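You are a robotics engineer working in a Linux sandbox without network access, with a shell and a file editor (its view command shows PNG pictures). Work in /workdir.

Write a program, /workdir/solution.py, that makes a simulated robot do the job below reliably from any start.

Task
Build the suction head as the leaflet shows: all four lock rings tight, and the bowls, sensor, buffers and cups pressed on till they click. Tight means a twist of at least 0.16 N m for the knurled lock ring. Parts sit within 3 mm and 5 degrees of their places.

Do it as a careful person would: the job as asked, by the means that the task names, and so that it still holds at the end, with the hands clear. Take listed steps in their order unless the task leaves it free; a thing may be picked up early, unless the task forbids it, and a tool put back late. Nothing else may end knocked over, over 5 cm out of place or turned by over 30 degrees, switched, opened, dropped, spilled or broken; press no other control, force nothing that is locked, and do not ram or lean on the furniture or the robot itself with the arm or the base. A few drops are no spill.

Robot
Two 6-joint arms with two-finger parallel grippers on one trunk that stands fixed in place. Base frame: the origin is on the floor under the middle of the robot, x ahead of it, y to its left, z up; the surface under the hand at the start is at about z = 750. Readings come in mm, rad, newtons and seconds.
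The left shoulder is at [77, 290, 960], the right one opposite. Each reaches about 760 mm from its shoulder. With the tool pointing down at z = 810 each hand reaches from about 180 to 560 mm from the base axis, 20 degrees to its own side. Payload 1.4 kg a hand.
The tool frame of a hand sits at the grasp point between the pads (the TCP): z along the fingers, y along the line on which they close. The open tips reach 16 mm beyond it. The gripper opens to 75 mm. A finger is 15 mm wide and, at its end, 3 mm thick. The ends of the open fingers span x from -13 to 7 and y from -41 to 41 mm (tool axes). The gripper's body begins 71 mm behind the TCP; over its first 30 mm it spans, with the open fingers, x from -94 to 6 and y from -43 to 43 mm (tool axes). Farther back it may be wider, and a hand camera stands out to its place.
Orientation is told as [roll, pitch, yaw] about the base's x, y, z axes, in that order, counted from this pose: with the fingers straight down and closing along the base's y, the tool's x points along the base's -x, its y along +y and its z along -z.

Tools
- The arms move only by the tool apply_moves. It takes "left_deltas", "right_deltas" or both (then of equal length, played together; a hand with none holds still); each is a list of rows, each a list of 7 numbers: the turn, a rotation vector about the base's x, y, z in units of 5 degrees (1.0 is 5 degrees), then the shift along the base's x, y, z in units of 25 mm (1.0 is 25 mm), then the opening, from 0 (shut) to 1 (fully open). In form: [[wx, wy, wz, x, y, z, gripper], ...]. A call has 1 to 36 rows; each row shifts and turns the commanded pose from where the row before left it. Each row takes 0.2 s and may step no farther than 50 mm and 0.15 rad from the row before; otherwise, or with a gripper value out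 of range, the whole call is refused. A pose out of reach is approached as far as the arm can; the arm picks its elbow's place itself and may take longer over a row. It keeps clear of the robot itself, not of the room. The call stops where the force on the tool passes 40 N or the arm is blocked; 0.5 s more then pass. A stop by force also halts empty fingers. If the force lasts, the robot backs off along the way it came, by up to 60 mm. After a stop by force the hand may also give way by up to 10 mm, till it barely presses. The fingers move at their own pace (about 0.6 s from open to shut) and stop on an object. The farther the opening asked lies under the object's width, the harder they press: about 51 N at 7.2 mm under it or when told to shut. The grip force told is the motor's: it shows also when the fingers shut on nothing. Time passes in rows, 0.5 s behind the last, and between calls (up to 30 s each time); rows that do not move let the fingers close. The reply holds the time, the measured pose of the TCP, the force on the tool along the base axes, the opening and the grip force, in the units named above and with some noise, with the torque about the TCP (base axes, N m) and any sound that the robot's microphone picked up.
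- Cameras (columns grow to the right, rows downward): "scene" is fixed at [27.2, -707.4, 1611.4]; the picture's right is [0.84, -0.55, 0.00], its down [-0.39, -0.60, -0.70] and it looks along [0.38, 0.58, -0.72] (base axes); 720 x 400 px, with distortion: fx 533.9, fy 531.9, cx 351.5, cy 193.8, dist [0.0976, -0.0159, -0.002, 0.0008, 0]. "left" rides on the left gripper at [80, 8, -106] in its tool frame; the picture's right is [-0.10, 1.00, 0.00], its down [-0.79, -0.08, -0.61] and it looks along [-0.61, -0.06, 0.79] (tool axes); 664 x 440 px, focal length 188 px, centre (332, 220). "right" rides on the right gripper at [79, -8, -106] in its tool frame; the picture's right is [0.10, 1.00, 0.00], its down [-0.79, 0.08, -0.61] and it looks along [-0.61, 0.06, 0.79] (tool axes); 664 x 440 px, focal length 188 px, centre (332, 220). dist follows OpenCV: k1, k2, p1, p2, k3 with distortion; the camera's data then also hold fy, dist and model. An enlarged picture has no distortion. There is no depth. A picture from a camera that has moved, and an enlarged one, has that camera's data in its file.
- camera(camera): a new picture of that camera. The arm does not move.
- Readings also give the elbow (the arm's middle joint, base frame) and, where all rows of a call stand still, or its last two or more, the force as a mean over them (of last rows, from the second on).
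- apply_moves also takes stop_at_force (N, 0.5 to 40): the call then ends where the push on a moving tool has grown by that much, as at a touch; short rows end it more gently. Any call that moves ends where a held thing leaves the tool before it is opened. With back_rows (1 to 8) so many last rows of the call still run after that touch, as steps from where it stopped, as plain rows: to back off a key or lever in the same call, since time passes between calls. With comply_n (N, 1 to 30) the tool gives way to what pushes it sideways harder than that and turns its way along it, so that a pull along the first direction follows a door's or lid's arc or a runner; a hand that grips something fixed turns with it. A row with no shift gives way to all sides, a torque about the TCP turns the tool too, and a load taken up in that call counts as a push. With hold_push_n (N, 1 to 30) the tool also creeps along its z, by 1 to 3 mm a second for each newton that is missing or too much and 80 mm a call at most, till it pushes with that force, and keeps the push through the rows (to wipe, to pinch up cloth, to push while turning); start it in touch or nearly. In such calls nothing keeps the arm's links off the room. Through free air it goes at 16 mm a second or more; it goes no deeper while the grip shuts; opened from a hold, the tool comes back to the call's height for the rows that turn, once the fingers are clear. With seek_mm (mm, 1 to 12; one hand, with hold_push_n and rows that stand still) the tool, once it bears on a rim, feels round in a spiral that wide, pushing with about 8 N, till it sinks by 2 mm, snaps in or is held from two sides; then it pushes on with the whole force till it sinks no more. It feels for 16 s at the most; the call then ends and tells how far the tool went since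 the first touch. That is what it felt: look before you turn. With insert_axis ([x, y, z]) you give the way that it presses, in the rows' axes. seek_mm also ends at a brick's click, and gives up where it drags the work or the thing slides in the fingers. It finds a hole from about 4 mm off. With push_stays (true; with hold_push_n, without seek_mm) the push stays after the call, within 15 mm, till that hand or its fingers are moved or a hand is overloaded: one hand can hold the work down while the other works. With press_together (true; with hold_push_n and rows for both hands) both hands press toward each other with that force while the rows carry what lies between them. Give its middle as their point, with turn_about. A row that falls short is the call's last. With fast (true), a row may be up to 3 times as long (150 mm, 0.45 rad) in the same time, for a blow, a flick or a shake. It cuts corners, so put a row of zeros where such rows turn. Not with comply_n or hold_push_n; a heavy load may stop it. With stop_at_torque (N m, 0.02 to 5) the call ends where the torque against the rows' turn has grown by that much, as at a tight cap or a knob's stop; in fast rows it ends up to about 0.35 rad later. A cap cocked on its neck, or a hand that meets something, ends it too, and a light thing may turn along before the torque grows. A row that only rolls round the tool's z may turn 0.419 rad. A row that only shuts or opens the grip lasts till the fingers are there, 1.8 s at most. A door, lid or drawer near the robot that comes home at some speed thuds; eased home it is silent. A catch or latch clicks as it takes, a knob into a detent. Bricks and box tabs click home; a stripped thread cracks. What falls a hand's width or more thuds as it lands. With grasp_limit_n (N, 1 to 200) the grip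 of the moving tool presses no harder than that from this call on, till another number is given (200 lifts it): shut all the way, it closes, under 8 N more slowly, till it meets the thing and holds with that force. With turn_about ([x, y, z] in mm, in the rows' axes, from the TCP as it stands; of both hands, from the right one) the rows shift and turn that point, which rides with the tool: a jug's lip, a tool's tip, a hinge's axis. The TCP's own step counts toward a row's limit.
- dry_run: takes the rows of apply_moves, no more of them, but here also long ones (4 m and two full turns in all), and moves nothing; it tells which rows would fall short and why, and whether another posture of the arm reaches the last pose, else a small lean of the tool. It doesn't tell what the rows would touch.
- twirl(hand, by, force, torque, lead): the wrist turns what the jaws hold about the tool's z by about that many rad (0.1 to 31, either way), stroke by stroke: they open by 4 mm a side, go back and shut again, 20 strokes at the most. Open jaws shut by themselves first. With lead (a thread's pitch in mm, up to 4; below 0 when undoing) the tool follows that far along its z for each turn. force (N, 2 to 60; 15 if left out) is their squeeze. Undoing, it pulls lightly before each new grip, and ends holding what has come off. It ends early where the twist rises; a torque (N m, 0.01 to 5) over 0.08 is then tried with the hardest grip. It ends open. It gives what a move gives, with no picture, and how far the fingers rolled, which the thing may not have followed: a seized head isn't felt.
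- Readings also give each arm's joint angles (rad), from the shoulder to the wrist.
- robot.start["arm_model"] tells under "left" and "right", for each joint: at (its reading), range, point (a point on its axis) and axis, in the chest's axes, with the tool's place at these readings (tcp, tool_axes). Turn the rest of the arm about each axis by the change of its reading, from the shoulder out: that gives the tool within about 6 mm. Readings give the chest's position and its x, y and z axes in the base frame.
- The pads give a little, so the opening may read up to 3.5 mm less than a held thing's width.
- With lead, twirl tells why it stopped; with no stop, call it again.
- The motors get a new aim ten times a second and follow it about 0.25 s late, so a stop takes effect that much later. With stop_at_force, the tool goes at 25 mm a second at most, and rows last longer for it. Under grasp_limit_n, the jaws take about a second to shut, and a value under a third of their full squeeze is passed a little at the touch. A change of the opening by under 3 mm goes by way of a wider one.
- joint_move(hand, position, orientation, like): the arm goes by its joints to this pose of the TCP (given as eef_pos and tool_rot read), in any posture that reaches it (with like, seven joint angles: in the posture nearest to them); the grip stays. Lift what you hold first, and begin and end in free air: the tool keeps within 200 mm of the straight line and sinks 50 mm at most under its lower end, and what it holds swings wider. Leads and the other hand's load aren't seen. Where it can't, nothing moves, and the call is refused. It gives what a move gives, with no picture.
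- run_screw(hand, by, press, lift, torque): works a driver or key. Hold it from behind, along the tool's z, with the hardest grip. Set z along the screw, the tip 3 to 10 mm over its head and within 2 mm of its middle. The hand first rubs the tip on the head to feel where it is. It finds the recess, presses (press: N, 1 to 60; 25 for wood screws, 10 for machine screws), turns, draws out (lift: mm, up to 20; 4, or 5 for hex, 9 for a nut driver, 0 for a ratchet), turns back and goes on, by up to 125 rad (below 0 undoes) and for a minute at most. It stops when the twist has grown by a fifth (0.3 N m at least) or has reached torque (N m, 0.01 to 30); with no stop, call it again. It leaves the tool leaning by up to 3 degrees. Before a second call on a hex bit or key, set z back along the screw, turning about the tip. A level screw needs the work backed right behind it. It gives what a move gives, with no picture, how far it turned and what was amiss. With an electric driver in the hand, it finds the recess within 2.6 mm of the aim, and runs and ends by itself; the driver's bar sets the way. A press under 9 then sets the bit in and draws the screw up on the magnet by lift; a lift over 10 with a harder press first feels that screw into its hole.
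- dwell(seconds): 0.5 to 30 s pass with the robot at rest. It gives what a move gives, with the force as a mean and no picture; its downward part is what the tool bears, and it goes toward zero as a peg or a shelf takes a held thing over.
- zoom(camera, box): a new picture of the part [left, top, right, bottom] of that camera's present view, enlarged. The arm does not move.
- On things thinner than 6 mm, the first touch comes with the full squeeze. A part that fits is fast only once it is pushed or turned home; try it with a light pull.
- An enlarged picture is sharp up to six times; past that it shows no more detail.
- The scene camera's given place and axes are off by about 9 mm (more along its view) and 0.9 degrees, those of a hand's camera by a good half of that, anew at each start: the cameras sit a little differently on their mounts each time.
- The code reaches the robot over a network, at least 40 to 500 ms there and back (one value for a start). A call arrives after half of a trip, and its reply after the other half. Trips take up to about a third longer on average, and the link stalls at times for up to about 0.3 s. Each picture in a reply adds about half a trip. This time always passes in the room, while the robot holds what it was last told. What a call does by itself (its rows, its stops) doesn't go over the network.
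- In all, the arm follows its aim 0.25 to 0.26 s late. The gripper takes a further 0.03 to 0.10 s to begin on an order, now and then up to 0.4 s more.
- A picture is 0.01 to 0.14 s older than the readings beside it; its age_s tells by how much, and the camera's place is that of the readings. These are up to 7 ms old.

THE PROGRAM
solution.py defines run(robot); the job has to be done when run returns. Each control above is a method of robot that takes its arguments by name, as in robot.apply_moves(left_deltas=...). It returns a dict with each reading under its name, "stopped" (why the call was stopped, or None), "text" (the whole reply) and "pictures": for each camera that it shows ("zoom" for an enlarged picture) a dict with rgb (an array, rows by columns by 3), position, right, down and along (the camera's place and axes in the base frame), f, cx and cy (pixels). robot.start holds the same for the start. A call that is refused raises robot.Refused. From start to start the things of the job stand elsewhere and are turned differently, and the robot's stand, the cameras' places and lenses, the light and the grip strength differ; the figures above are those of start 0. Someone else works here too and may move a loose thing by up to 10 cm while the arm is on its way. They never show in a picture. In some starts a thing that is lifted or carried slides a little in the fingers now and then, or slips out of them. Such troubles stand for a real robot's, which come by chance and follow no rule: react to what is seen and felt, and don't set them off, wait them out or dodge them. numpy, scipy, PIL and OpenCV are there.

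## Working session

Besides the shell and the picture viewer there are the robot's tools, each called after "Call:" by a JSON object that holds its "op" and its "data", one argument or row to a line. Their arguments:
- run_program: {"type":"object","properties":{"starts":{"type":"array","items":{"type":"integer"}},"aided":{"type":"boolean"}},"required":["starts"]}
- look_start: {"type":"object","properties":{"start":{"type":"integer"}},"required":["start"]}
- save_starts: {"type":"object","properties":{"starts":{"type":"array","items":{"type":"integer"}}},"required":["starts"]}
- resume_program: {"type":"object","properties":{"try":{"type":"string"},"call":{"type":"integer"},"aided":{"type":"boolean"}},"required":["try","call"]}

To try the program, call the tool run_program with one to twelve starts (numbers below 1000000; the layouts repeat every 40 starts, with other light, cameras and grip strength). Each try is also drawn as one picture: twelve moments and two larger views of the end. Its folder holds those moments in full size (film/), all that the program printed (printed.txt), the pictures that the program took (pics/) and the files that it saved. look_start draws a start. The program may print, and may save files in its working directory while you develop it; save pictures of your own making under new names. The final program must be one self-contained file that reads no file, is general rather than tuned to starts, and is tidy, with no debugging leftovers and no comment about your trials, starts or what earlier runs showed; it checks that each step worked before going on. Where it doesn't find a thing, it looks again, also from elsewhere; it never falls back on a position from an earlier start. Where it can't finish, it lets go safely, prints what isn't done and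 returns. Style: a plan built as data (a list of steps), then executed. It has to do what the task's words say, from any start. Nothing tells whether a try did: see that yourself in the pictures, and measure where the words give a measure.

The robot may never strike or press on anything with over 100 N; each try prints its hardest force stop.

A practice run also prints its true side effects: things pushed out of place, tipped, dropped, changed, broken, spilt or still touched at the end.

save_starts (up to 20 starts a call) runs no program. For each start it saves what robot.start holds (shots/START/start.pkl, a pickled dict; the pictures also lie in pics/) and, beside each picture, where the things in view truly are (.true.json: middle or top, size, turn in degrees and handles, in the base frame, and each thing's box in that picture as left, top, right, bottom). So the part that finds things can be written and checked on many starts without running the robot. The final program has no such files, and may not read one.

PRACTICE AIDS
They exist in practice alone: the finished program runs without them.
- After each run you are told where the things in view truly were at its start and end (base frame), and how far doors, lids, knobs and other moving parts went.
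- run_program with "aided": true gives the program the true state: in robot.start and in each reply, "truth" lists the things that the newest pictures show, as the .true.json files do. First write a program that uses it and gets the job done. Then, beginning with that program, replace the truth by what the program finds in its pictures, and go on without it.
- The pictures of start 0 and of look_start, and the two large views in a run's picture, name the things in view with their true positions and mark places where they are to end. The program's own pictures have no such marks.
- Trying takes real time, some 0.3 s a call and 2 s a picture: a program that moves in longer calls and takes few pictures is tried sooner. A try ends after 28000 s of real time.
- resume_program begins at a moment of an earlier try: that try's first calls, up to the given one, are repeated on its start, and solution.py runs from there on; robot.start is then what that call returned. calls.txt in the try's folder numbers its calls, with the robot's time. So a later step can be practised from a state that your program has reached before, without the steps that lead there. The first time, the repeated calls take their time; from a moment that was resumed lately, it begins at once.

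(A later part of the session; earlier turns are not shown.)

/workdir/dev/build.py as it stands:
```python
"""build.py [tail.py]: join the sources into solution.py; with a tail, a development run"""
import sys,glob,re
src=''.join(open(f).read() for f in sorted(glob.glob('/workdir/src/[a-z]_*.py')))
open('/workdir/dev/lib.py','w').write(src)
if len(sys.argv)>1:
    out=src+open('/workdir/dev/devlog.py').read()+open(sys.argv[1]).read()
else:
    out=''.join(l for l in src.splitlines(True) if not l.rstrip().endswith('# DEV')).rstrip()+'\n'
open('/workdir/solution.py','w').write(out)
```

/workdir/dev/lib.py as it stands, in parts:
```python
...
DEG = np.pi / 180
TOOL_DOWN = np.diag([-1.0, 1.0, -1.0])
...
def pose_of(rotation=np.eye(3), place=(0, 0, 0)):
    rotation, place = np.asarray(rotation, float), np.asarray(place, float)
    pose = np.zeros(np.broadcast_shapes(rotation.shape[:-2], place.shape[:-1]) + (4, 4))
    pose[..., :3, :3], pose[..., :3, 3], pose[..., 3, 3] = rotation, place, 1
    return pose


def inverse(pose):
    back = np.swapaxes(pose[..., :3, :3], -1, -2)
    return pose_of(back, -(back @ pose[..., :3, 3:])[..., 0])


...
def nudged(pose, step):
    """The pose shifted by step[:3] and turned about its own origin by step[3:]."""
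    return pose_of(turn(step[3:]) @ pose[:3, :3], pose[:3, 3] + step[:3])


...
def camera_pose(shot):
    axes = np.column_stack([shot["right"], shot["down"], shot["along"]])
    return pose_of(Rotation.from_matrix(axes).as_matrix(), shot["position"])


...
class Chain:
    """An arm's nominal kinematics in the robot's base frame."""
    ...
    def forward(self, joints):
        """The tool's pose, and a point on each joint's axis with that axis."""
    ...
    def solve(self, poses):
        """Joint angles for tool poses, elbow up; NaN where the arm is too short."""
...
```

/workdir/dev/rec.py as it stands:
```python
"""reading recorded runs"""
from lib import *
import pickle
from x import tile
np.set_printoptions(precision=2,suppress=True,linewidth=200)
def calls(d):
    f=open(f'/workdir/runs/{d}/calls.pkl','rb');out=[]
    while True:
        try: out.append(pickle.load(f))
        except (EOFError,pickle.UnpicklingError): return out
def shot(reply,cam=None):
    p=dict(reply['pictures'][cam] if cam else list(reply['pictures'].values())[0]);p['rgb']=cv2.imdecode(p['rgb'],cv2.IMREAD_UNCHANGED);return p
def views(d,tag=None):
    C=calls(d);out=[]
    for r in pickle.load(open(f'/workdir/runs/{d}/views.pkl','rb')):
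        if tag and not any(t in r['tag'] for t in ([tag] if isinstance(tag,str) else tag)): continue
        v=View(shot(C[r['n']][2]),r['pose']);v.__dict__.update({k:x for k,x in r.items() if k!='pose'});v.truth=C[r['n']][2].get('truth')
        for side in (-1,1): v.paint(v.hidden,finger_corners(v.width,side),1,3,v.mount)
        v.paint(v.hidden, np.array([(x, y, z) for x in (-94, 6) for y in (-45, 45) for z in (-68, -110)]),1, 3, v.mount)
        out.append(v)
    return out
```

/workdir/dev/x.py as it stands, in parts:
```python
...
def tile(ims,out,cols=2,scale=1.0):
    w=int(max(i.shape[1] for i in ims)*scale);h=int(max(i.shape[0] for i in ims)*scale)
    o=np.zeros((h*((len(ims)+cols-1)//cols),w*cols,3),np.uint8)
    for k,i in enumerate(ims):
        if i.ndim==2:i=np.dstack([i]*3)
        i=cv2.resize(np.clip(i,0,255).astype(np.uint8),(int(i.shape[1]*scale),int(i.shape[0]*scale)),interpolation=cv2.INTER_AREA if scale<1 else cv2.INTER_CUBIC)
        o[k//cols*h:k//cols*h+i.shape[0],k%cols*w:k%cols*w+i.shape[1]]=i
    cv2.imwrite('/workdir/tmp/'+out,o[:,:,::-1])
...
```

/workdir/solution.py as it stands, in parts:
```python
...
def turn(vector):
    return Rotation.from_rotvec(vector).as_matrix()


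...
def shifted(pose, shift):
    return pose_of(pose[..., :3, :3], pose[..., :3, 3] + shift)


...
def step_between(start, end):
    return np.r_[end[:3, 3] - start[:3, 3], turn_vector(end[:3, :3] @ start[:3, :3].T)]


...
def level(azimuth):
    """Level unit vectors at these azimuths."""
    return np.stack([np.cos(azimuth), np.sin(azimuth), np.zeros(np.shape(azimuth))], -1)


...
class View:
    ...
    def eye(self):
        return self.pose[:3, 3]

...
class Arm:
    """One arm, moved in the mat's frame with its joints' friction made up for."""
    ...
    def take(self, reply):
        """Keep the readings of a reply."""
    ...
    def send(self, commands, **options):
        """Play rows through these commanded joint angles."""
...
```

View /workdir/tmp/b.png

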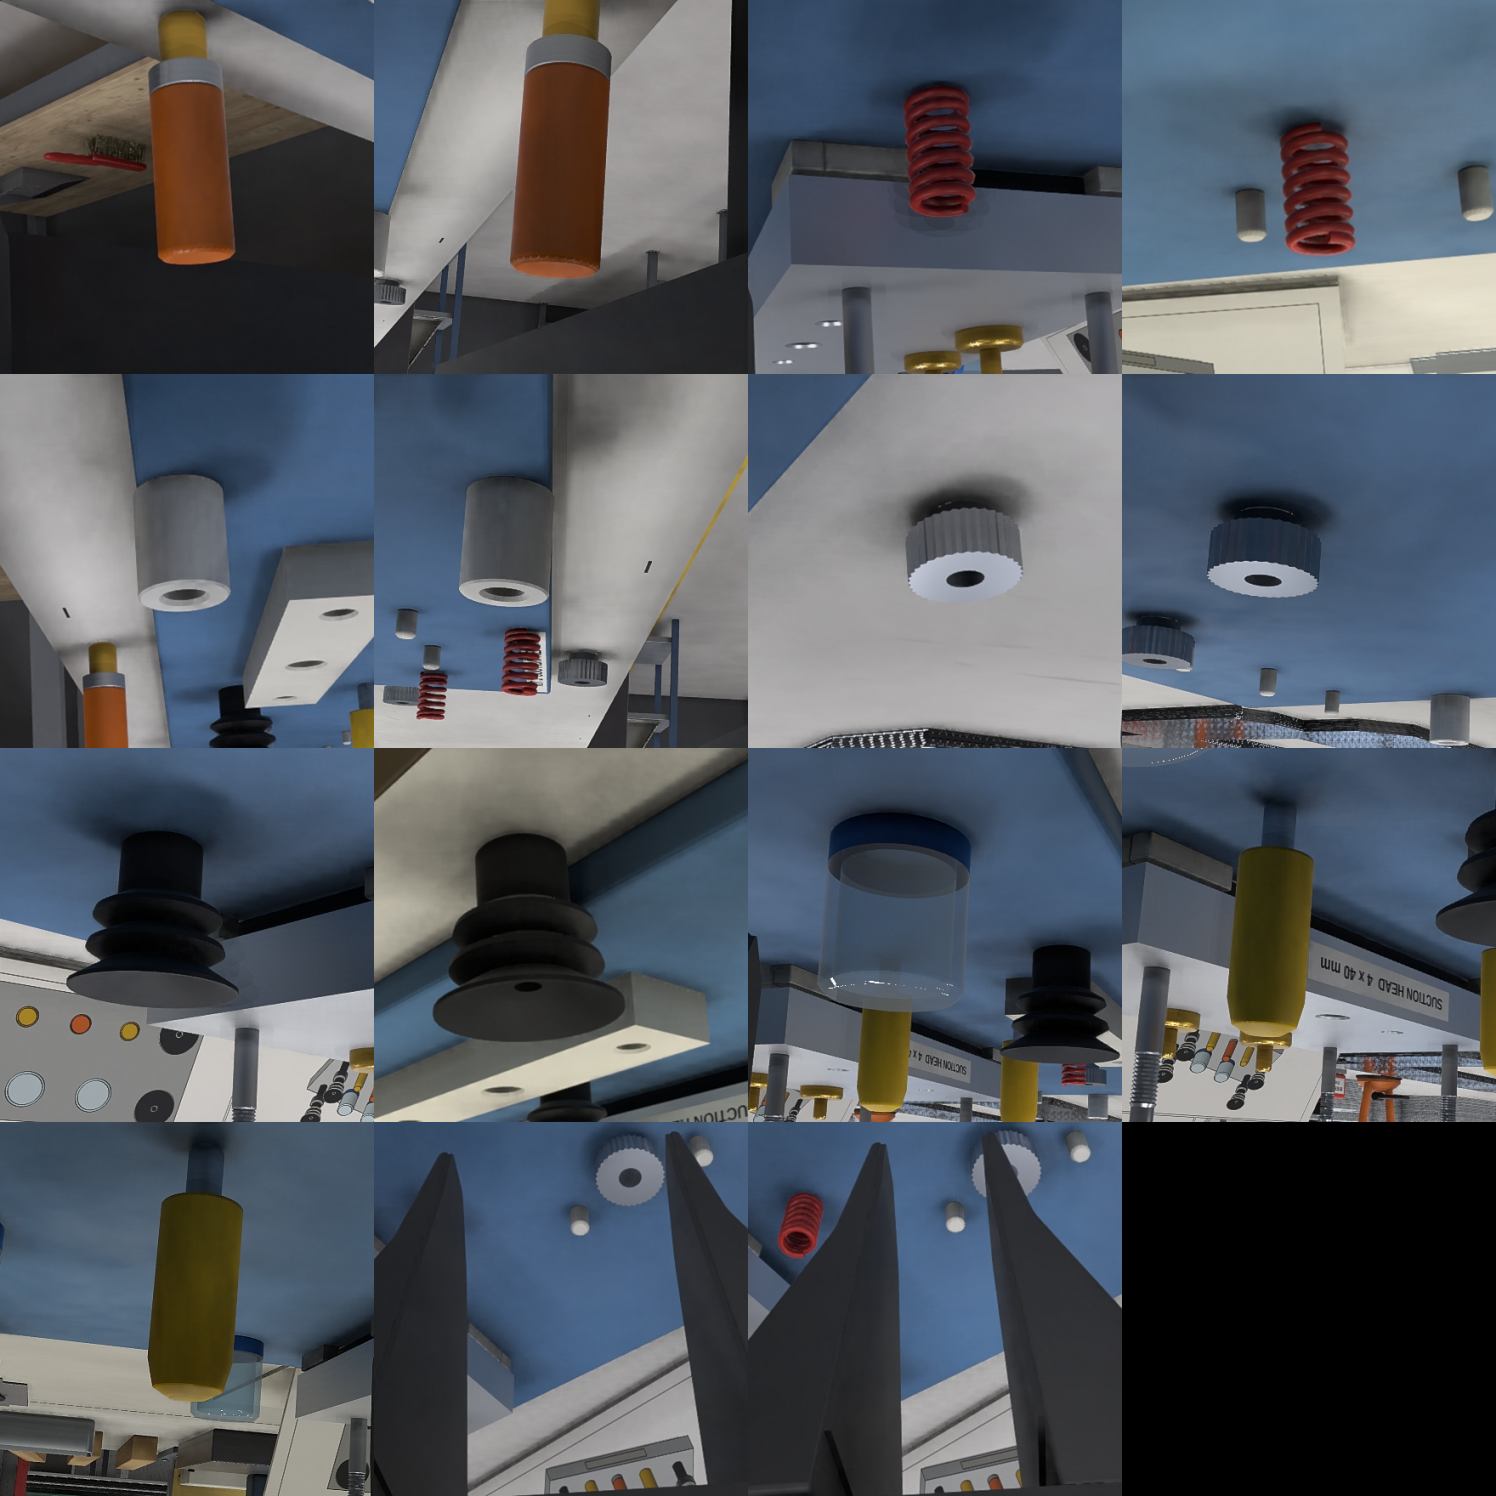

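```bash
cd /workdir; cat > dev/jr.py <<'E'
from rec import *
def joint_log(d,h):
    C=calls(d);st=C[0][2];ch=Chain(st,h)
    def rd(r):
        R=Rotation.from_euler("xyz", r[h+"_tool_rot"]).as_matrix()@TOOL_DOWN
        return ch.solve(pose_of(R,r[h+'_eef_pos']))
    cmd=ch.forward(rd(st))[0];out=[];q=rd(st);s=st['pictures'][h];mount=inverse(cmd)@camera_pose(s)
    for i,(n,a,r) in enumerate(C):
        if n=='apply_moves' and h+'_deltas' in a:
            for row in a[h+'_deltas']: cmd=nudged(cmd,np.r_[np.array(row[3:6])*25,np.array(row[:3])*5*DEG])
        if h+'_eef_pos' in r: out.append((i,n,len(a.get(h+'_deltas',[])),ch.solve(cmd),rd(r),r))
        elif n in('zoom','camera') and a['camera']==h: out.append((i,n,0,ch.solve(cmd),ch.solve(camera_pose(list(r['pictures'].values())[0])@inverse(mount)),r))
    return out
E
cat > /tmp/p.py <<'E'
import sys; sys.path.insert(0,'/workdir/dev')
from jr import *
np.set_printoptions(precision=1,suppress=True,linewidth=200,formatter={'float':lambda x:'%5.1f'%x})
L=joint_log('011_start1','left')
k=[j for j,l in enumerate(L) if l[2]==2][0]
for p,l in zip(L[k-3:k+32],L[k-2:]):
    print(l[1][:4],l[2],'dcmd',(l[3]-p[3])*1000,'dq',(l[4]-p[4])*1000,'err',(l[3]-l[4])*1000,l[5].get('left_force',''))
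E
python /tmp/p.py
```

```text
appl 11 dcmd [274.4 760.5 -1127.9  12.2 -26.6  77.3] dq [275.4 721.2 -1086.1  -5.1 -30.4  80.3] err [  2.6  29.3 -37.7  13.3  -7.8   3.1] [-2.8, 3.8, -0.8]
zoom 0 dcmd [  0.0   0.0   0.0   0.0   0.0   0.0] dq [  0.6  -1.8   2.2   0.5   0.8  -0.4] err [  2.0  31.2 -39.9  12.8  -8.6   3.5] 
appl 2 dcmd [ -2.0 -50.0 103.7 -65.5   8.6  -3.5] dq [ -1.3  -2.6  68.8 -54.1   0.0   0.0] err [  1.3 -16.3  -5.0   1.4  -0.0  -0.0] [7.3, -6.1, 0.3]
appl 2 dcmd [ -1.3  -3.1 -27.0  16.3   0.0   0.0] dq [ -1.6  -4.7 -26.1  14.7  -0.7  -0.0] err [  1.6 -14.7  -6.0   3.0   0.7   0.0] [10.3, -9.9, 0.9]
appl 2 dcmd [  4.7  29.5   9.0  -6.8   6.0  -0.0] dq [  4.4  -2.1   8.6  -6.1   5.1   0.4] err [  1.9  16.9  -5.6   2.3   1.7  -0.4] [-2.6, 3.3, 0.8]
appl 2 dcmd [ -9.8   4.5  -1.0   1.6 -12.0   0.4] dq [ -5.0   3.9   0.6  -3.1  -6.8   1.0] err [ -2.9  17.5  -7.2   6.9  -3.5  -1.0] [1.9, -2.1, 2.2]
appl 2 dcmd [ -1.1   0.8  -1.3   4.1   7.7  -6.2] dq [ -0.7   5.9  -7.6   7.8   1.0  -1.5] err [ -3.2  12.4  -0.9   3.2   3.1  -5.7] [-3.5, 3.3, -0.7]
zoom 0 dcmd [  0.0   0.0   0.0   0.0   0.0   0.0] dq [  0.5  -6.0  11.8  -6.6   2.2   0.5] err [ -3.7  18.4 -12.7   9.8   0.9  -6.2] 
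appl 2 dcmd [ -3.6  10.3 -19.0   7.4  -7.0  -5.9] dq [ -1.6  12.1 -13.3   6.0  -2.5  -0.5] err [ -5.8  16.6 -18.4  11.2  -3.6 -11.6] [-6.6, 5.7, -1.8]
appl 2 dcmd [ -0.6   4.1 -17.5   8.0   3.4  -5.9] dq [  0.2  15.1 -37.9  20.3   1.6  -8.5] err [ -6.5   5.6   2.0  -1.1  -1.8  -9.0] [-6.6, 6.1, -1.4]
appl 2 dcmd [ -1.1 -32.4  14.1  -8.8  -3.5  17.7] dq [ -1.2  -5.2  14.6 -11.9  -1.5   7.4] err [ -6.4 -21.5   1.5   1.9  -3.8   1.3] [4.8, -4.4, 0.2]
appl 2 dcmd [  4.2  -6.8   7.0  -1.5   3.4 -15.1] dq [  0.5 -15.5  11.0  -0.3   0.7  -5.3] err [ -2.8 -12.9  -2.6   0.7  -1.0  -8.5] [3.2, -2.5, 0.5]
appl 2 dcmd [  0.5  28.4  -0.2  -0.3  -3.6  10.3] dq [  0.5  -3.3  20.6 -14.4  -2.3  -0.4] err [ -2.8  18.8 -23.4  14.8  -2.2   2.2] [2.8, -2.2, 1.7]
zoom 0 dcmd [  0.0   0.0   0.0   0.0   0.0   0.0] dq [  0.5  -0.8   0.7   1.8   2.5  -0.0] err [ -3.3  19.6 -24.2  13.0  -4.8   2.3] 
appl 2 dcmd [-11.0   3.6  -4.3 -12.6  -1.9   2.1] dq [ -6.7   4.1  -4.5  -6.5  -3.0   3.6] err [ -7.6  19.1 -23.9   6.9  -3.6   0.8] [-2.8, 1.4, -0.1]
appl 2 dcmd [  4.8   0.5  -0.7  -1.4  -1.4 -11.2] dq [  1.5   0.4  -2.9   0.7  -1.6  -5.3] err [ -4.4  19.3 -21.7   4.9  -3.4  -5.1] [-3.0, 2.8, 0.0]
appl 2 dcmd [ -3.9 -15.8  21.5   6.0   3.3   9.3] dq [ -3.9   0.5  12.3   2.1  -0.6   1.4] err [ -4.3   2.9 -12.4   8.7   0.5   2.8] [3.8, -3.1, 0.8]
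appl 2 dcmd [  8.5   0.5 -19.5   3.9   3.5   2.0] dq [  4.1   0.8  -8.0   5.2   0.4   1.0] err [  0.1   2.7 -23.9   7.4   3.6   3.8] [0.4, 0.3, -1.4]
appl 2 dcmd [  1.3 -16.7  -2.2  -6.9  -3.5   1.0] dq [  1.5 -10.7  -2.3 -10.3  -0.0   3.8] err [ -0.2  -3.3 -23.8  10.8   0.1   1.0] [6.7, -5.6, 0.1]
zoom 0 dcmd [  0.0   0.0   0.0   0.0   0.0   0.0] dq [  0.2  -3.2   6.0  -2.3   2.7   0.4] err [ -0.3  -0.1 -29.8  13.1  -2.6   0.6] 
appl 2 dcmd [  4.2  30.2   4.3   3.2  -2.3  -6.4] dq [  1.2   3.8  -3.3   6.1  -1.1   0.1] err [  2.7  26.3 -22.2  10.2  -3.8  -5.8] [-2.3, 3.7, 0.1]
appl 2 dcmd [  0.7   6.4  11.2   2.8   3.7  -1.2] dq [ -0.4   6.8  14.9  -4.5  -1.5  -3.8] err [  3.8  25.9 -25.9  17.6   1.4  -3.2] [-4.8, 4.1, 0.5]
appl 2 dcmd [  0.8 -14.6 -10.6   7.4   3.3   7.3] dq [  0.5   2.7 -24.9  21.1   0.2   0.4] err [  4.1   8.6 -11.6   3.9   4.5   3.7] [-5.4, 5.5, -2.4]
appl 2 dcmd [  0.6 -15.5  -2.4  -6.8   1.4   2.7] dq [  0.7  -2.0  -4.2  -2.9   0.4   2.4] err [  4.0  -4.9  -9.8  -0.1   5.5   3.9] [1.6, -0.6, -1.1]
appl 2 dcmd [ -4.2  -1.7  16.1 -10.9   0.5  -3.6] dq [ -1.1   1.9  15.4 -13.2   0.4  -0.9] err [  0.9  -8.4  -9.2   2.2   5.6   1.3] [5.7, -4.3, 0.5]
zoom 0 dcmd [  0.0   0.0   0.0   0.0   0.0   0.0] dq [  0.5  -5.2   8.3  -2.9   1.5  -0.9] err [  0.4  -3.3 -17.5   5.0   4.1   2.1] 
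appl 2 dcmd [  7.9  31.1 -11.1  11.5  -9.8   3.4] dq [  3.5   4.9   2.8  -2.3  -3.7   4.8] err [  4.9  23.0 -31.4  18.8  -1.9   0.8] [-4.0, 5.0, -0.5]
appl 2 dcmd [  0.8 -34.2 -19.8  15.0   9.9  -7.2] dq [  1.9  -5.2 -20.9  19.5   3.5  -3.2] err [  3.8  -6.0 -30.2  14.3   4.4  -3.2] [2.7, -1.2, 0.0]
appl 2 dcmd [ -9.4  31.2  22.4 -16.6  -8.0   2.0] dq [ -5.3   2.9   4.0 -15.1  -3.5  -0.5] err [ -0.3  22.3 -11.8  12.8  -0.1  -0.7] [1.1, -1.5, 2.5]
appl 2 dcmd [  2.0 -28.9 -20.8  12.1   6.3   2.0] dq [  0.8  -1.2  -3.4  10.7   1.8   0.9] err [  1.0  -5.4 -29.2  14.2   4.4   0.4] [6.1, -6.5, -0.4]
appl 2 dcmd [  0.8  28.3  18.3  -0.7  -2.2  -1.8] dq [ -0.0   5.9   7.1  -0.0  -0.2  -0.7] err [  1.8  16.9 -18.0  13.5   2.4  -0.7] [3.1, -3.2, 1.2]
zoom 0 dcmd [  0.0   0.0   0.0   0.0   0.0   0.0] dq [  0.0  -4.9   8.8  -3.9   2.0  -0.7] err [  1.8  21.8 -26.8  17.5   0.4  -0.0] 
appl 2 dcmd [ -5.3   5.1 -72.1  46.5  -1.0   1.7] dq [ -1.5  10.7 -69.5  45.7  -1.7   1.9] err [ -2.0  16.2 -29.5  18.2   1.0  -0.2] [-11.0, 8.7, -2.7]
appl 2 dcmd [  2.9 -22.5   5.7   4.0   4.5  -3.6] dq [  2.0  -1.4 -14.0  16.6   2.3  -1.9] err [ -1.1  -4.9  -9.8   5.6   3.2  -1.9] [-3.2, 2.4, -1.8]
appl 2 dcmd [ -1.7  10.5   6.7  -5.5  -3.4   3.0] dq [ -1.2   1.1  10.6  -8.7   0.4  -1.0] err [ -1.7   4.5 -13.6   8.8  -0.6   2.2] [4.3, -3.8, 0.8]
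```

```bash
cd /workdir; cat > dev/e2.py <<'E'

def main(robot):
    arm = Arm(robot, 'left', np.eye(4))
    R = turn(-0.5 * Z) @ turn(-25 * DEG * Y) @ TOOL_DOWN
    q = arm.chain.solve(pose_of(R, [400, 110, 930]))
    arm.send(list(np.linspace(arm.reading, q, 14)) + [q] * 4)
    s = np.array([1, 1, -1, 1, 1, 1]) * 0.001
    def rest(): arm.take(robot.dwell(seconds=0.5))
    at = 0
    for d, n in ((3, 14), (-3, 22), (3, 16)):
        for i in range(n):
            at += d; arm.send([q + s * at]); rest()
    def watch(n):
        for i in range(n): robot.zoom(camera='left', box=[0, 0, 111, 74])
    # ramps of several speeds, then the transient
    for d, n in ((10, 1), (10, 4), (40, 4), (40, 10), (-80, 8), (-10, 4), (-10, 1)):
        arm.send([q + s * (at + d * (k + 1) / n) for k in range(n)]); at += d; watch(7); rest(); arm.take(robot.dwell(seconds=3))
    r = robot.dry_run(left_deltas=[[0, 0, 0, 0, 0, 0, 1]]); print(r.keys(), r['text'])
    P = arm.chain.forward(q)[0]
    rpy = Rotation.from_matrix(P[:3, :3] @ TOOL_DOWN).as_euler('xyz')
    for k in range(2):
        t = arm.reply['t']
        r = robot.joint_move(hand='left', position=P[:3, 3].tolist(), orientation=rpy.tolist(), like=arm.reply['left_joint angles']); arm.take(r)
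        print(r['t'] - t, r['text'], (q - arm.reading) * 1000); rest(); print((q - arm.reading) * 1000)
    arm.command = P; arm.send([q] * 3); print((q - arm.reading) * 1000)
E
python dev/build.py dev/e2.py; python -c "import ast;ast.parse(open('solution.py').read())"
```

```text
(no output)
```

Call:
{"op": "run_program", "data": {
  "starts": [1]
}}

```text
start 1: the program ran to its end; ended at 153 s after 181 calls; force stops 0; side effects: none; picture: runs/012_start1/film.png
truly, at the start (base frame, mm): coil spring middle [413.0, 52.0, 775.0], turned -16.0 degrees; coil spring middle [307.0, 249.0, 775.0], turned -10.0 degrees; coil spring middle [330.0, -18.0, 775.0], turned 13.0 degrees; coil spring middle [256.0, 146.0, 775.0], turned -107.0 degrees; air filter middle [254.0, 15.0, 774.0], turned 151.0 degrees; air filter middle [396.0, 296.0, 774.0], turned -17.0 degrees; knurled lock ring middle [344.0, 355.0, 757.0], turned 27.0 degrees; suction cup middle [446.0, -256.0, 780.0], turned 66.0 degrees; knurled lock ring middle [228.0, 240.0, 757.0], turned -103.0 degrees; suction cup middle [282.0, -200.0, 780.0], turned 126.0 degrees; knurled lock ring middle [439.0, 130.0, 769.0], turned -34.0 degrees; suction cup middle [254.0, -428.0, 780.0], turned -14.0 degrees; knurled lock ring middle [346.0, 72.0, 769.0], turned 40.0 degrees; suction cup middle [496.0, -420.0, 780.0], turned 58.0 degrees; filter bowl middle [292.0, -295.0, 780.0], turned 12.0 degrees; buffer peg middle [346.0, -207.0, 790.0], turned 168.0 degrees
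truly, at the end (base frame, mm): coil spring middle [413.0, 52.0, 775.0], turned -16.0 degrees; coil spring middle [307.0, 249.0, 775.0], turned -10.0 degrees; coil spring middle [330.0, -18.0, 775.0], turned 13.0 degrees; coil spring middle [256.0, 146.0, 775.0], turned -107.0 degrees; air filter middle [254.0, 15.0, 774.0], turned 151.0 degrees; air filter middle [396.0, 296.0, 774.0], turned -17.0 degrees; knurled lock ring middle [344.0, 355.0, 757.0], turned 27.0 degrees; suction cup middle [446.0, -256.0, 780.0], turned 66.0 degrees; knurled lock ring middle [228.0, 240.0, 757.0], turned -103.0 degrees; suction cup middle [282.0, -200.0, 780.0], turned 126.0 degrees; knurled lock ring middle [439.0, 130.0, 769.0], turned -34.0 degrees; suction cup middle [254.0, -428.0, 780.0], turned -14.0 degrees; knurled lock ring middle [346.0, 72.0, 769.0], turned 40.0 degrees; suction cup middle [496.0, -420.0, 780.0], turned 58.0 degrees; filter bowl middle [292.0, -295.0, 780.0], turned 12.0 degrees; buffer peg middle [346.0, -207.0, 790.0], turned 168.0 degrees
wall 193 cpu 2
```

```bash
cd /workdir; cat > /tmp/p.py <<'E'
import sys; sys.path.insert(0,'/workdir/dev')
from jr import *
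np.set_printoptions(precision=1,suppress=True,linewidth=200,formatter={'float':lambda x:'%5.1f'%x})
L=joint_log('012_start1','left')
T={int(l.split()[0]):float(l.split()[1]) for l in open('runs/012_start1/calls.txt')}
q0=L[1][3]
im=np.full((6*260,1500,3),255,np.uint8)
for j in range(6):
    for col,k in (((0,0,0),3),((255,0,0),4)):
        pts=np.array([(i*7+10,j*260+180-(l[k][j]-q0[j])*1000*1.3*(-1 if j==2 else 1)) for i,l in enumerate(L[1:])]).astype(np.int32)
        cv2.polylines(im,[pts],False,col,1)
        for p in pts: cv2.circle(im,tuple(map(int,p)),2,col,-1)
tile([im],'a.png',1,1)
for l in L[1:106:2]:
    pass
for a,b in list(zip(L[2:106:2],L[3:106:2]))[::2]: print('%5.1f'%((a[3][0]-q0[0])*1000),(a[3]-a[4])*1000,(b[3]-b[4])*1000)
for l in L[106:126]+L[146:156]: print(l[1][:4],l[2],T[l[0]],(l[3]-l[4])*1000)
E
python /tmp/p.py; cat runs/012_start1/dev.txt
```

```text
  3.0 [ -1.8  10.4  -4.2   3.6   8.2  -5.0] [ -2.0  10.6  -4.9   4.0   8.1  -5.1]
  9.0 [  1.8  12.7 -12.0  10.0  10.5   1.6] [  1.9  12.4 -11.3   9.5  10.6   1.7]
 15.0 [  4.7  11.0 -15.4  12.1   9.5   2.9] [  4.7  11.0 -15.1  11.7   9.5   2.9]
 21.0 [  3.9   8.5  -9.5   5.4   8.4   8.0] [  3.6   8.3  -9.2   5.3   8.3   7.8]
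 27.0 [  6.0  12.8 -14.9  15.3  10.7   6.0] [  5.8  12.6 -14.6  15.3  10.6   5.8]
 33.0 [  3.9  12.1 -17.8  16.5   5.9   2.6] [  3.7  11.9 -17.5  16.4   5.8   2.4]
 39.0 [  4.6  13.6 -21.1  16.0   6.3   6.3] [  4.3  13.4 -20.8  16.0   6.2   6.1]
 39.0 [  2.4  11.7 -18.4  15.1   6.2   6.1] [  1.2  11.4 -18.0  14.9   3.7   5.1]
 33.0 [ -1.1   5.9 -11.4   5.9  -0.3  -1.3] [ -0.8   5.8 -11.2   5.9  -0.2  -0.9]
 27.0 [ -3.4   0.5  -6.6   2.6  -4.3  -4.7] [ -3.2   0.7  -6.8   2.7  -4.2  -4.5]
 21.0 [ -6.0  -6.0   0.9  -4.3  -9.8  -9.5] [ -5.9  -6.3   1.3  -4.4  -9.7  -9.4]
 15.0 [ -2.6 -11.3   7.7  -6.3  -5.2  -6.7] [ -2.3 -11.2   7.2  -5.9  -5.1  -6.5]
  9.0 [ -5.6 -11.3   0.1   2.6  -7.2  -5.4] [ -5.4 -11.2  -0.4   3.0  -7.1  -5.2]
  3.0 [ -7.6 -13.3   5.5  -3.8 -12.6  -7.6] [ -7.6 -13.2   5.8  -4.2 -12.6  -7.6]
 -3.0 [ -3.4  -8.1  -3.5   3.2  -6.5  -4.3] [ -4.1  -8.0  -3.7   3.2  -8.8  -4.9]
 -9.0 [ -1.6 -13.3   2.7  -3.7  -0.6   0.4] [ -2.5 -13.3   2.7  -3.7  -3.0  -0.4]
-15.0 [ -5.6 -15.3   8.1  -6.1  -8.4  -7.4] [ -5.6 -15.3   8.1  -6.1  -8.4  -7.4]
-21.0 [ -6.8 -11.6   7.9  -6.6  -9.2  -4.6] [ -6.6 -11.5   7.4  -6.2  -9.1  -4.3]
-21.0 [ -2.4  -8.4   1.8  -0.8  -3.5  -5.0] [ -2.4  -8.4   1.8  -0.8  -3.5  -5.0]
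-15.0 [  1.2  -3.0  -4.7   3.3   1.3   0.5] [  0.9  -3.1  -4.1   2.8   1.2   0.3]
 -9.0 [  5.5   2.9 -10.9   9.6   7.4   6.8] [  5.5   4.6 -13.1  12.1   7.5   6.8]
 -3.0 [  7.2   8.6 -13.1   8.2   7.9   5.4] [  5.6   8.7 -13.2   8.2   7.2   3.9]
  3.0 [  8.7  13.1 -16.4  10.0  11.7  10.9] [  8.5  13.0 -15.9   9.6  11.6  10.7]
  9.0 [ 11.1  14.3 -17.8  13.2  15.0   9.1] [ 10.3  15.1 -18.6  14.2  13.2   7.4]
 15.0 [  8.0  10.5 -11.6   8.7   8.5   4.9] [  8.0  10.6 -11.3   8.3   8.5   4.9]
 21.0 [  5.4   9.6 -12.2   9.0   8.2   7.6] [  5.3   9.1 -11.6   8.8   8.1   7.6]
appl 1 100.5 [  5.8  14.0 -21.3  20.2   7.6   5.4]
zoom 0 100.6 [  6.1  13.3 -19.5  17.0   7.6   7.7]
zoom 0 100.7 [  6.1  13.3 -19.5  17.0   7.7   7.7]
zoom 0 100.8 [  6.1  13.3 -19.5  17.0   7.7   7.7]
zoom 0 100.9 [  6.1  13.4 -19.6  17.1   7.7   7.7]
zoom 0 101.0 [  6.1  13.4 -19.6  17.1   7.7   7.7]
zoom 0 101.2 [  6.1  13.4 -19.6  17.1   7.7   7.8]
zoom 0 101.3 [  6.1  13.4 -19.6  17.1   7.7   7.8]
dwel 0 102.4 [  5.6  12.5 -18.9  18.2   8.4   7.0]
dwel 0 106.0 [  5.3  12.0 -17.4  17.3   8.2   6.7]
appl 4 107.3 [  5.7  15.8 -19.1  15.5   6.6   4.9]
zoom 0 107.4 [  5.8  18.2 -21.8  15.9   5.7   5.3]
zoom 0 107.5 [  5.8  18.2 -21.8  15.9   5.7   5.4]
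zoom 0 107.6 [  5.9  17.9 -21.4  15.8   5.8   5.5]
zoom 0 107.8 [  5.9  17.9 -21.4  15.8   5.8   5.5]
zoom 0 107.9 [  5.9  17.9 -21.4  15.8   5.8   5.6]
zoom 0 108.0 [  5.9  17.9 -21.4  15.8   5.8   5.6]
zoom 0 108.1 [  5.6  17.7 -21.2  15.8   5.7   5.4]
dwel 0 109.2 [  5.2  15.4 -18.6  15.4   6.4   4.5]
dwel 0 112.8 [  5.0  15.2 -18.4  15.3   6.3   4.3]
appl 8 129.7 [ -5.4 -16.1   3.2  -5.3 -10.7  -7.9]
zoom 0 129.7 [ -5.8 -13.8   1.1  -5.5 -12.6  -8.4]
zoom 0 129.9 [ -5.8 -13.8   1.0  -5.5 -12.7  -8.4]
zoom 0 130.0 [ -5.8 -13.8   1.0  -5.5 -12.7  -8.4]
zoom 0 130.1 [ -4.8 -12.9   0.8  -5.7  -9.6  -6.1]
zoom 0 130.2 [ -3.3 -12.7   0.6  -5.3  -4.2  -2.8]
zoom 0 130.3 [ -3.3 -12.9   0.5  -5.1  -3.8  -2.5]
zoom 0 130.4 [ -3.5 -13.1   0.8  -5.2  -4.1  -2.8]
dwel 0 131.5 [ -2.4 -13.2   0.4  -2.7  -2.0  -3.1]
dwel 0 135.1 [ -1.9 -12.9  -0.1  -2.5  -1.9  -2.7]
dict_keys(['stopped', 'text', 'every row is in reach', 'pictures']) every row is in reach
0.799999999999983 t: 149.1
left_eef_pos: [399.4, 108.5, 927.1]
left_tool_rot: [0.005, -0.426, -0.499]
left_force: [3.2, -3.5, 1.6]
left_ft_torque: [0.05, 0.05, 0.09]
left_gripper_width: 75.0
left_grasp_force: 0.1
left_joint angles: [0.517, 0.244, 0.0, 1.775, 0.696, 1.583, 0.017]
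left_elbow: [133.6, 257.3, 1215.6]
right_eef_pos: [258.3, -468.1, 989.2]
right_tool_rot: [-0.014, 0.005, -0.003]
right_force: [0.6, -0.4, -0.1]
right_ft_torque: [0.0, 0.01, -0.03]
right_gripper_width: 75.1
right_grasp_force: 0.1
right_joint angles: [-0.599, 0.084, 0.0, 1.703, 1.353, 1.585, -0.595]
right_elbow: [94.9, -324.2, 1221.2]
chest position: [-0.0, 0.0, 959.9]
chest axes: [[1.0, 0.0, 0.0], [0.0, 1.0, 0.0], [0.0, 0.0, 1.0]] [ -6.77 -11.71   5.45  -4.2   -8.11  -7.12]
[ -6.31 -11.68   5.41  -4.21  -8.75  -8.52]
0.700000000000017 t: 150.9
left_eef_pos: [399.5, 108.8, 927.1]
left_tool_rot: [0.005, -0.426, -0.497]
left_force: [3.1, -2.9, 0.3]
left_ft_torque: [0.01, -0.01, 0.04]
left_gripper_width: 75.0
left_grasp_force: 0.0
left_joint angles: [0.517, 0.244, 0.0, 1.777, 0.696, 1.583, 0.017]
left_elbow: [133.6, 257.3, 1215.6]
right_eef_pos: [258.4, -468.1, 989.2]
right_tool_rot: [-0.014, 0.005, -0.003]
right_force: [0.0, 0.1, -0.3]
right_ft_torque: [0.01, -0.02, -0.02]
right_gripper_width: 75.1
right_grasp_force: 0.0
right_joint angles: [-0.599, 0.084, 0.0, 1.703, 1.353, 1.585, -0.595]
right_elbow: [94.9, -324.2, 1221.2]
chest position: [-0.0, 0.0, 959.9]
chest axes: [[1.0, 0.0, 0.0], [0.0, 1.0, 0.0], [0.0, 0.0, 1.0]] [ -6.07 -11.49   5.18  -4.16  -8.65  -8.3 ]
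[ -6.07 -11.49   5.18  -4.16  -8.65  -8.3 ]
[ -5.96 -10.99   4.54  -4.03  -8.6   -8.21]
```

View /workdir/tmp/a.png

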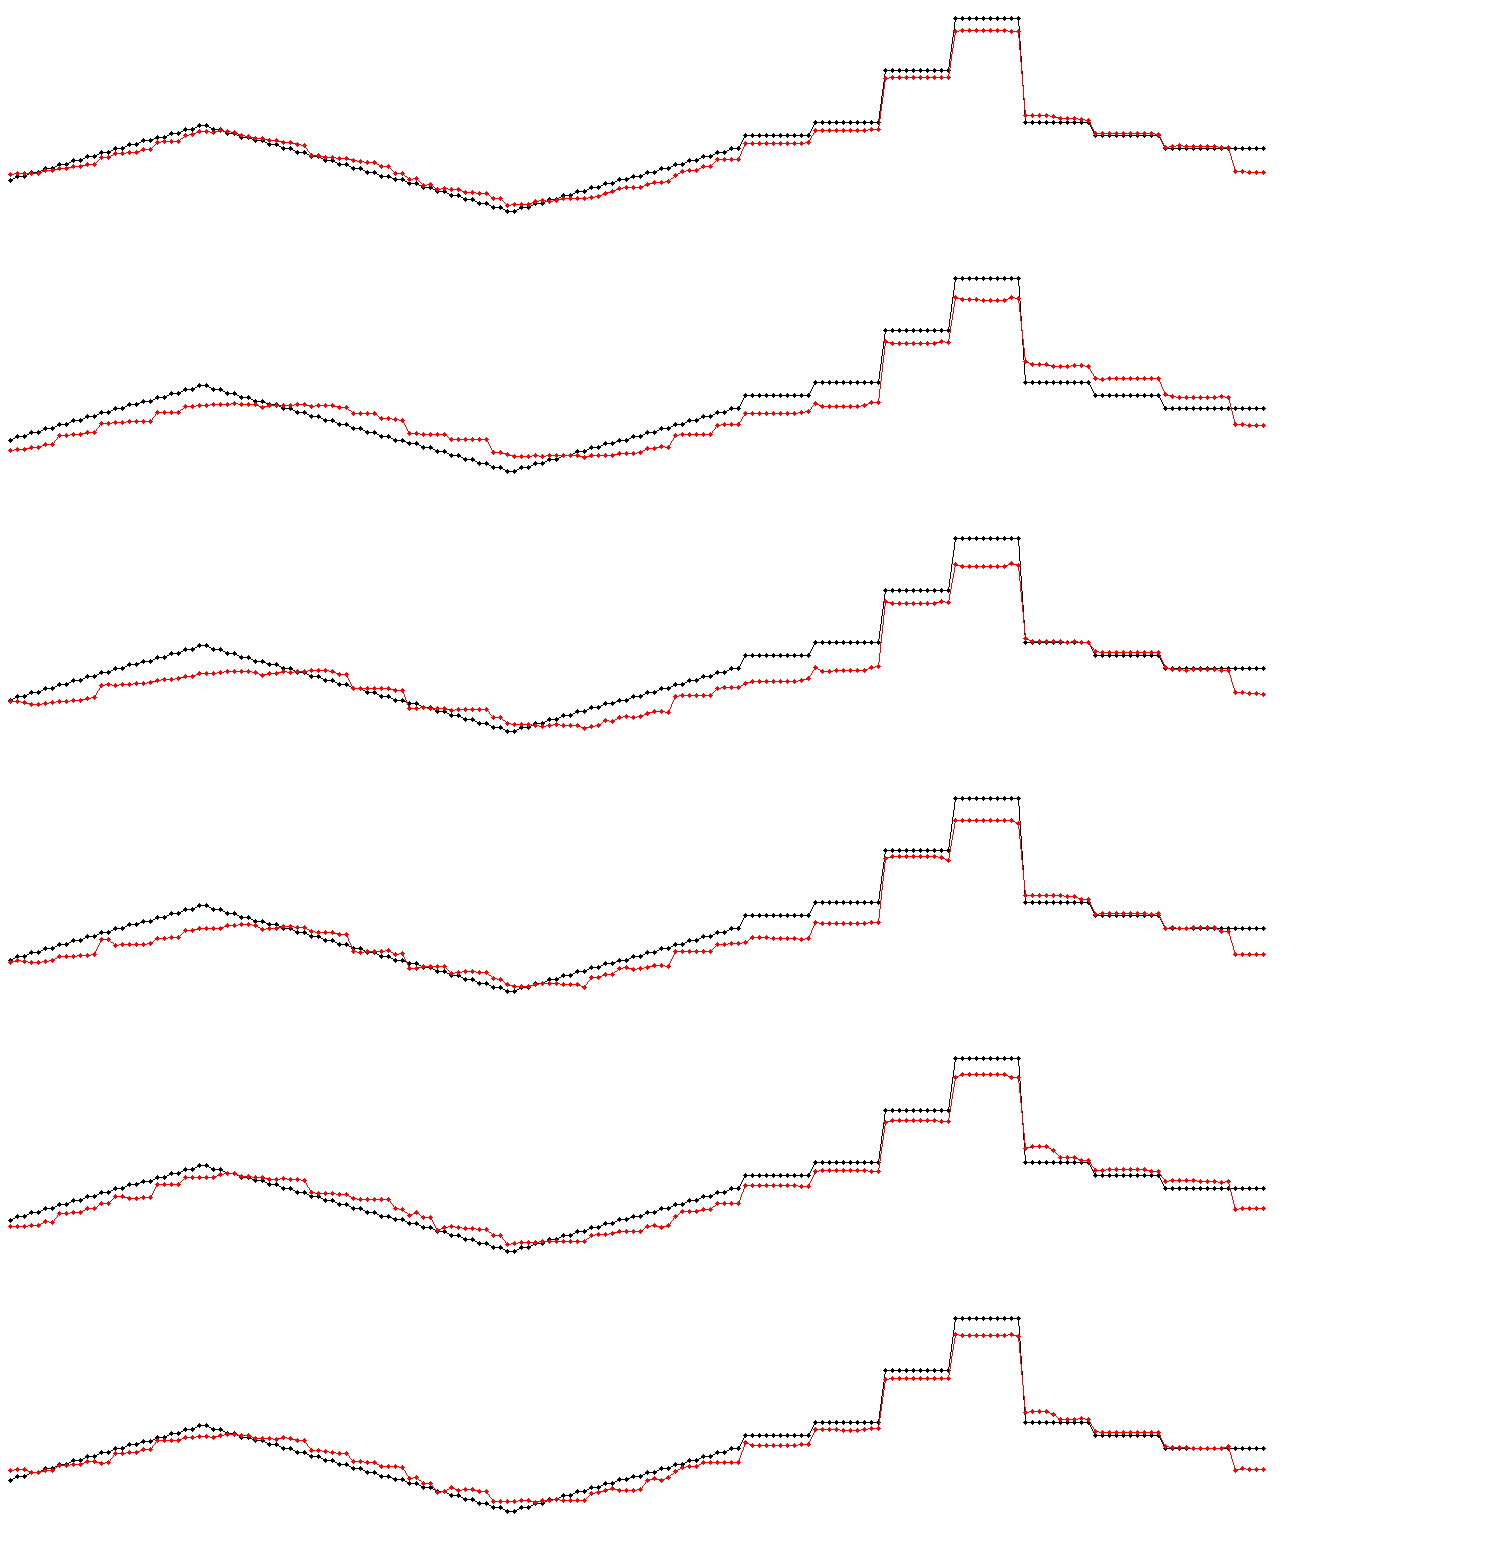

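```bash
cd /workdir; cat > /tmp/p.py <<'E'
import sys; sys.path.insert(0,'/workdir/dev')
from jr import *
np.set_printoptions(precision=1,suppress=True,linewidth=200,formatter={'float':lambda x:'%5.1f'%x})
L=joint_log('012_start1','left');st=calls('012_start1')[0][2];ch=Chain(st,'left')
q0=L[1][3];R=[]
for l in L[3:106:2]:
    r=l[5];T,p,a=ch.forward(l[4]);J=np.r_[np.cross(a,T[:3,3]-p).T/1000,a.T]
    tau=J.T@np.r_[r.get('left_mean force',r['left_force']),r['left_ft_torque']]
    raw=np.array(r['left_joint angles'])[Chain.JOINTS]
    R.append((l[3]-l[4],tau))
    if len(R)<34: print('%4.0f'%((l[3][0]-q0[0])*1000),(l[4]-q0)*1000,(raw-q0)*1000,tau*10,(T[:3,3]-ch.forward(q0)[0][:3,3]))
E_,T_=map(np.array,zip(*R))
for j in range(6): c=np.polyfit(E_[:,j],T_[:,j],1);print(j,c*[1,10],np.std(np.polyval(c,E_[:,j])-T_[:,j]))
E
python /tmp/p.py
```

```text
   3 [  5.0  -7.6   1.9  -1.0  -5.1   8.1] [  4.6  -8.9   3.3  -1.7  -4.2   7.6] [ -0.1  -5.4  -8.0  -3.6  -0.4   0.1] [ -1.6  -2.7   2.3]
   6 [  4.8  -5.8   3.7  -1.6  -4.1   6.1] [  4.6  -4.9   3.3   0.3  -2.2   6.6] [  2.0   0.6   7.9   6.5  -1.5   0.9] [ -1.8  -2.2   1.1]
   9 [  7.1  -3.4   2.3  -0.5  -1.6   7.3] [  6.6  -2.9   1.3   0.3  -2.2   6.6] [ -0.5   1.1   7.7   6.0  -0.6   0.3] [ -2.0  -2.7   0.6]
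  12 [  9.2   3.6   0.9   2.8   5.0  11.1] [  9.6   4.1   1.3   3.3   4.8   9.6] [ -0.2   5.6  15.9  10.4  -0.1  -0.2] [ -2.5  -2.3  -1.8]
  15 [ 10.3   4.0   0.1   3.3   5.5  12.1] [  9.6   4.1  -0.7   3.3   4.8  11.6] [ -2.2   3.8  12.6   8.5   0.8  -0.6] [ -2.6  -2.7  -1.7]
  18 [ 11.9   5.9  -1.7   4.3   8.5  14.5] [ 11.6   5.1  -0.7   3.3   7.8  13.6] [ -2.1   5.2  14.5   9.8   0.5  -0.9] [ -2.5  -3.0  -1.9]
  21 [ 17.4  12.7 -11.8  15.7  12.7  13.2] [ 18.6  12.1  -8.7  12.3  12.8  14.6] [ -1.8   6.3  16.2  10.6   0.7  -0.8] [ -3.2  -4.2  -2.0]
  24 [ 20.2  13.7 -11.9  12.0  18.0  20.3] [ 20.6  14.1 -12.7  12.3  16.8  20.6] [ -2.1   6.3  16.9  10.9   0.6  -0.5] [ -2.7  -5.1  -2.1]
  27 [ 21.2  14.4 -12.4  11.7  16.4  21.2] [ 21.6  14.1 -12.7  12.3  17.8  21.6] [ -3.1   2.3   9.2   6.7   1.0  -0.7] [ -2.9  -5.8  -2.2]
  30 [ 23.7  14.5 -13.3  12.6  17.4  23.5] [ 23.6  14.1 -14.7  12.3  17.8  23.6] [ -2.6   2.3  10.7   8.0   0.6  -0.5] [ -3.3  -6.6  -2.0]
  33 [ 29.3  21.1 -15.5  16.6  27.2  30.6] [ 28.6  21.1 -14.7  16.3  26.8  30.6] [ -3.7   5.7  15.4  10.2   1.2  -0.3] [ -4.2  -7.1  -4.0]
  36 [ 29.4  21.5 -16.4  17.1  27.3  30.7] [ 28.6  21.1 -15.7  16.3  26.8  30.6] [ -3.1   4.0  14.2   9.9   0.9  -0.8] [ -4.1  -7.2  -3.9]
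  39 [ 34.7  25.6 -18.2  23.0  32.8  32.9] [ 34.6  25.1 -17.7  23.3  31.8  32.6] [ -1.9   5.2  15.8  10.8   0.5  -0.8] [ -5.6  -7.7  -5.2]
  42 [ 37.3  26.4 -20.3  24.4  33.1  33.5] [ 37.6  25.1 -17.7  23.3  33.8  34.6] [ -2.6   6.4  15.5  10.2   0.5  -0.7] [ -5.9  -8.7  -4.9]
  39 [ 37.8  27.6 -21.0  24.1  35.3  33.9] [ 37.6  26.1 -19.7  23.3  33.8  34.6] [ -1.7   5.7  16.0  10.7   0.5  -0.9] [ -5.6  -8.7  -5.1]
  36 [ 36.8  28.0 -22.0  26.7  35.6  35.0] [ 35.6  26.1 -19.7  26.3  33.8  34.6] [ -0.2   5.3  14.3   9.4  -0.4  -0.2] [ -5.7  -8.2  -5.1]
  33 [ 33.8  27.2 -21.8  27.1  33.2  33.9] [ 34.6  26.1 -19.7  26.3  33.8  34.6] [ -0.1   1.3   4.4   3.1   0.2  -0.1] [ -5.4  -7.4  -4.9]
  30 [ 32.0  25.4 -18.6  23.7  32.5  32.3] [ 32.6  26.1 -21.7  26.3  33.8  32.6] [  0.9   4.9  11.1   6.6  -0.3   0.1] [ -5.1  -6.8  -5.0]
  27 [ 30.2  26.3 -20.2  24.3  31.2  31.5] [ 30.6  26.1 -21.7  24.3  30.8  32.6] [  2.2  -0.4  -2.3  -1.7  -0.5   0.6] [ -4.6  -6.5  -4.9]
  24 [ 28.9  26.3 -21.4  25.6  31.5  32.2] [ 28.6  26.1 -21.7  24.3  30.8  32.6] [  1.5   2.5   3.4   1.6  -0.5   0.6] [ -4.3  -6.1  -4.6]
  21 [ 26.9  27.3 -22.3  25.4  30.7  30.4] [ 27.6  26.1 -21.7  24.3  30.8  30.6] [  2.4   1.5   2.5   1.3  -0.7   0.4] [ -3.7  -5.6  -4.7]
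  18 [ 18.8  26.4 -22.9  21.4  20.7  22.8] [ 18.6  26.1 -21.7  19.3  19.8  21.6] [  3.0  -3.0 -11.2  -7.7  -0.9   0.6] [ -1.8  -4.6  -4.0]
  15 [ 17.3  26.2 -22.2  20.9  20.1  21.5] [ 16.6  26.1 -21.7  19.3  17.8  21.6] [  1.7  -2.6 -10.7  -7.8  -0.3   0.3] [ -1.6  -4.1  -4.1]
  12 [ 16.3  25.2 -19.7  19.3  19.7  20.5] [ 14.6  26.1 -21.7  19.3  17.8  20.6] [  2.5  -0.1  -8.0  -6.8  -0.8   0.7] [ -1.7  -3.6  -4.4]
   9 [ 14.4  20.2  -8.6   6.0  16.1  14.2] [ 14.6  19.1  -8.7   5.3  16.8  13.6] [  2.4  -3.5 -13.2  -9.6  -0.5   0.5] [ -1.4  -3.3  -5.2]
   6 [ 13.8  20.0  -9.1   6.7  15.9  13.6] [ 13.6  19.1  -7.7   5.3  16.8  13.6] [  3.9  -1.9 -11.3  -8.7  -1.5   0.8] [ -1.3  -3.1  -5.0]
   3 [ 10.6  16.2  -8.8   7.2  15.6  10.6] [  9.6  16.1  -7.7   5.3  14.8   9.6] [  2.5  -1.9  -8.7  -6.7  -0.7   0.5] [ -0.7  -1.9  -3.7]
   0 [  4.9  15.1  -7.4   4.8   8.4  10.0] [  4.6  14.1  -5.7   3.3   7.8   9.6] [  3.8  -4.7 -14.7 -10.3  -1.1   0.4] [  0.0  -1.1  -3.6]
  -3 [  1.1   5.0   6.7  -6.2   5.8   1.9] [  0.6   4.1   6.3  -6.7   5.8   2.6] [  2.8  -4.1 -15.2 -11.0  -0.9   0.9] [ -0.3   0.7  -3.5]
  -6 [ -3.8   4.3   6.3  -5.2   1.8  -2.5] [ -2.4   4.1   6.3  -6.7   4.8  -0.4] [  1.2  -1.2  -8.6  -6.5  -0.2   0.3] [  0.3   2.0  -3.2]
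  -9 [ -6.5   4.3   6.3  -5.3  -6.0  -8.6] [ -6.4   4.1   6.3  -6.7  -6.2  -7.4] [  3.8  -0.0  -8.2  -6.8  -1.5   0.8] [  0.3   2.0  -3.2]
 -12 [ -7.6   0.6   6.9  -9.2  -5.6  -7.8] [ -7.4   0.1   8.3 -10.7  -6.2  -7.4] [  1.8  -4.7 -14.7 -10.3  -0.5   0.2] [  1.3   2.0  -1.8]
 -15 [ -9.4   0.3   6.9  -8.9  -6.6  -7.6] [ -9.4   0.1   8.3 -10.7  -6.2  -7.4] [  2.2  -2.0 -10.5  -8.1  -0.6   0.4] [  1.5   2.5  -1.7]
0 [-43.6   0.2] 0.09684436532675603
1 [ 25.7   1.3] 0.2356831454798878
2 [-112.9  -4.2] 0.5044686068838692
3 [ 88.9  -2.5] 0.43580692534947424
4 [  8.3  -0.1] 0.05622952582635333
5 [ -9.0  -0.1] 0.031222993848560053
```

```bash
cd /workdir; cat > dev/e2.py <<'E'

def main(robot):
    arm = Arm(robot, 'left', np.eye(4)); ch = arm.chain
    g = np.random.default_rng(1); res = []
    lead = np.array([-arm.FRICTION, arm.FRICTION]); ix = np.arange(6)
    for az, r, tilt, roll in ((-0.5, 430, 25, 0), (-0.8, 540, 30, 0.4), (-0.3, 330, 0, -0.5), (-0.6, 450, 0, 0.2)):
        R = turn((az + roll) * Z) @ turn(-tilt * DEG * Y) @ TOOL_DOWN
        P0 = pose_of(R, np.array([60, 300, 900]) + r * level(az)); P0[2, 3] = 900 if r < 440 or tilt else 890
        arm.send(list(np.linspace(arm.reading, ch.solve(P0), 10)))
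        for rows, least, wait in ((2, 0.010, 0), (4, 0.012, 0), (2, 0.02, 1), (4, 0.024, 1)):
            P = shifted(P0, g.uniform(-4, 4, 3)); goal = ch.solve(P)
            back = ch.solve(shifted(P, 10 * Z)) - goal
            way = np.where(back > 0, -1, 1); back = -way * np.maximum(np.abs(back), least * np.array([.7, 1, 1, 1, 1, 1]))
            k = (way + 1) // 2; out = []
            for it in range(4):
                a = goal + back
                arm.send([(arm.reading + a) / 2 + lead[1 - k, ix], a + lead[1 - k, ix], a + lead[1 - k, ix]] + [goal + back * (1 - (i + 1) / rows) + lead[k, ix] for i in range(rows)] + [goal + lead[k, ix]] * wait)
                e = step_between(P, ch.forward(arm.reading)[0]); out.append(e[:3])
                lead[k, ix] += (goal - arm.reading) * (1 if it == 0 else 0.6)
            low = ch.solve(shifted(P, -8 * Z)); mv = np.abs(low - goal) > 0.002
            l = np.where(mv, lead[k, ix], lead.mean(0))
            arm.send([goal + (low - goal) * (i + 1) / rows + l for i in range(rows)])
            out.append(ch.forward(arm.reading)[0][:3, 3] - P[:3, 3] + 8 * Z)
            print(rows, least, *[np.round(o, 1) for o in out], np.round(lead[k, ix] * 1000))
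E
python dev/build.py dev/e2.py; python -c "import ast;ast.parse(open('solution.py').read())"
```

```text
(no output)
```

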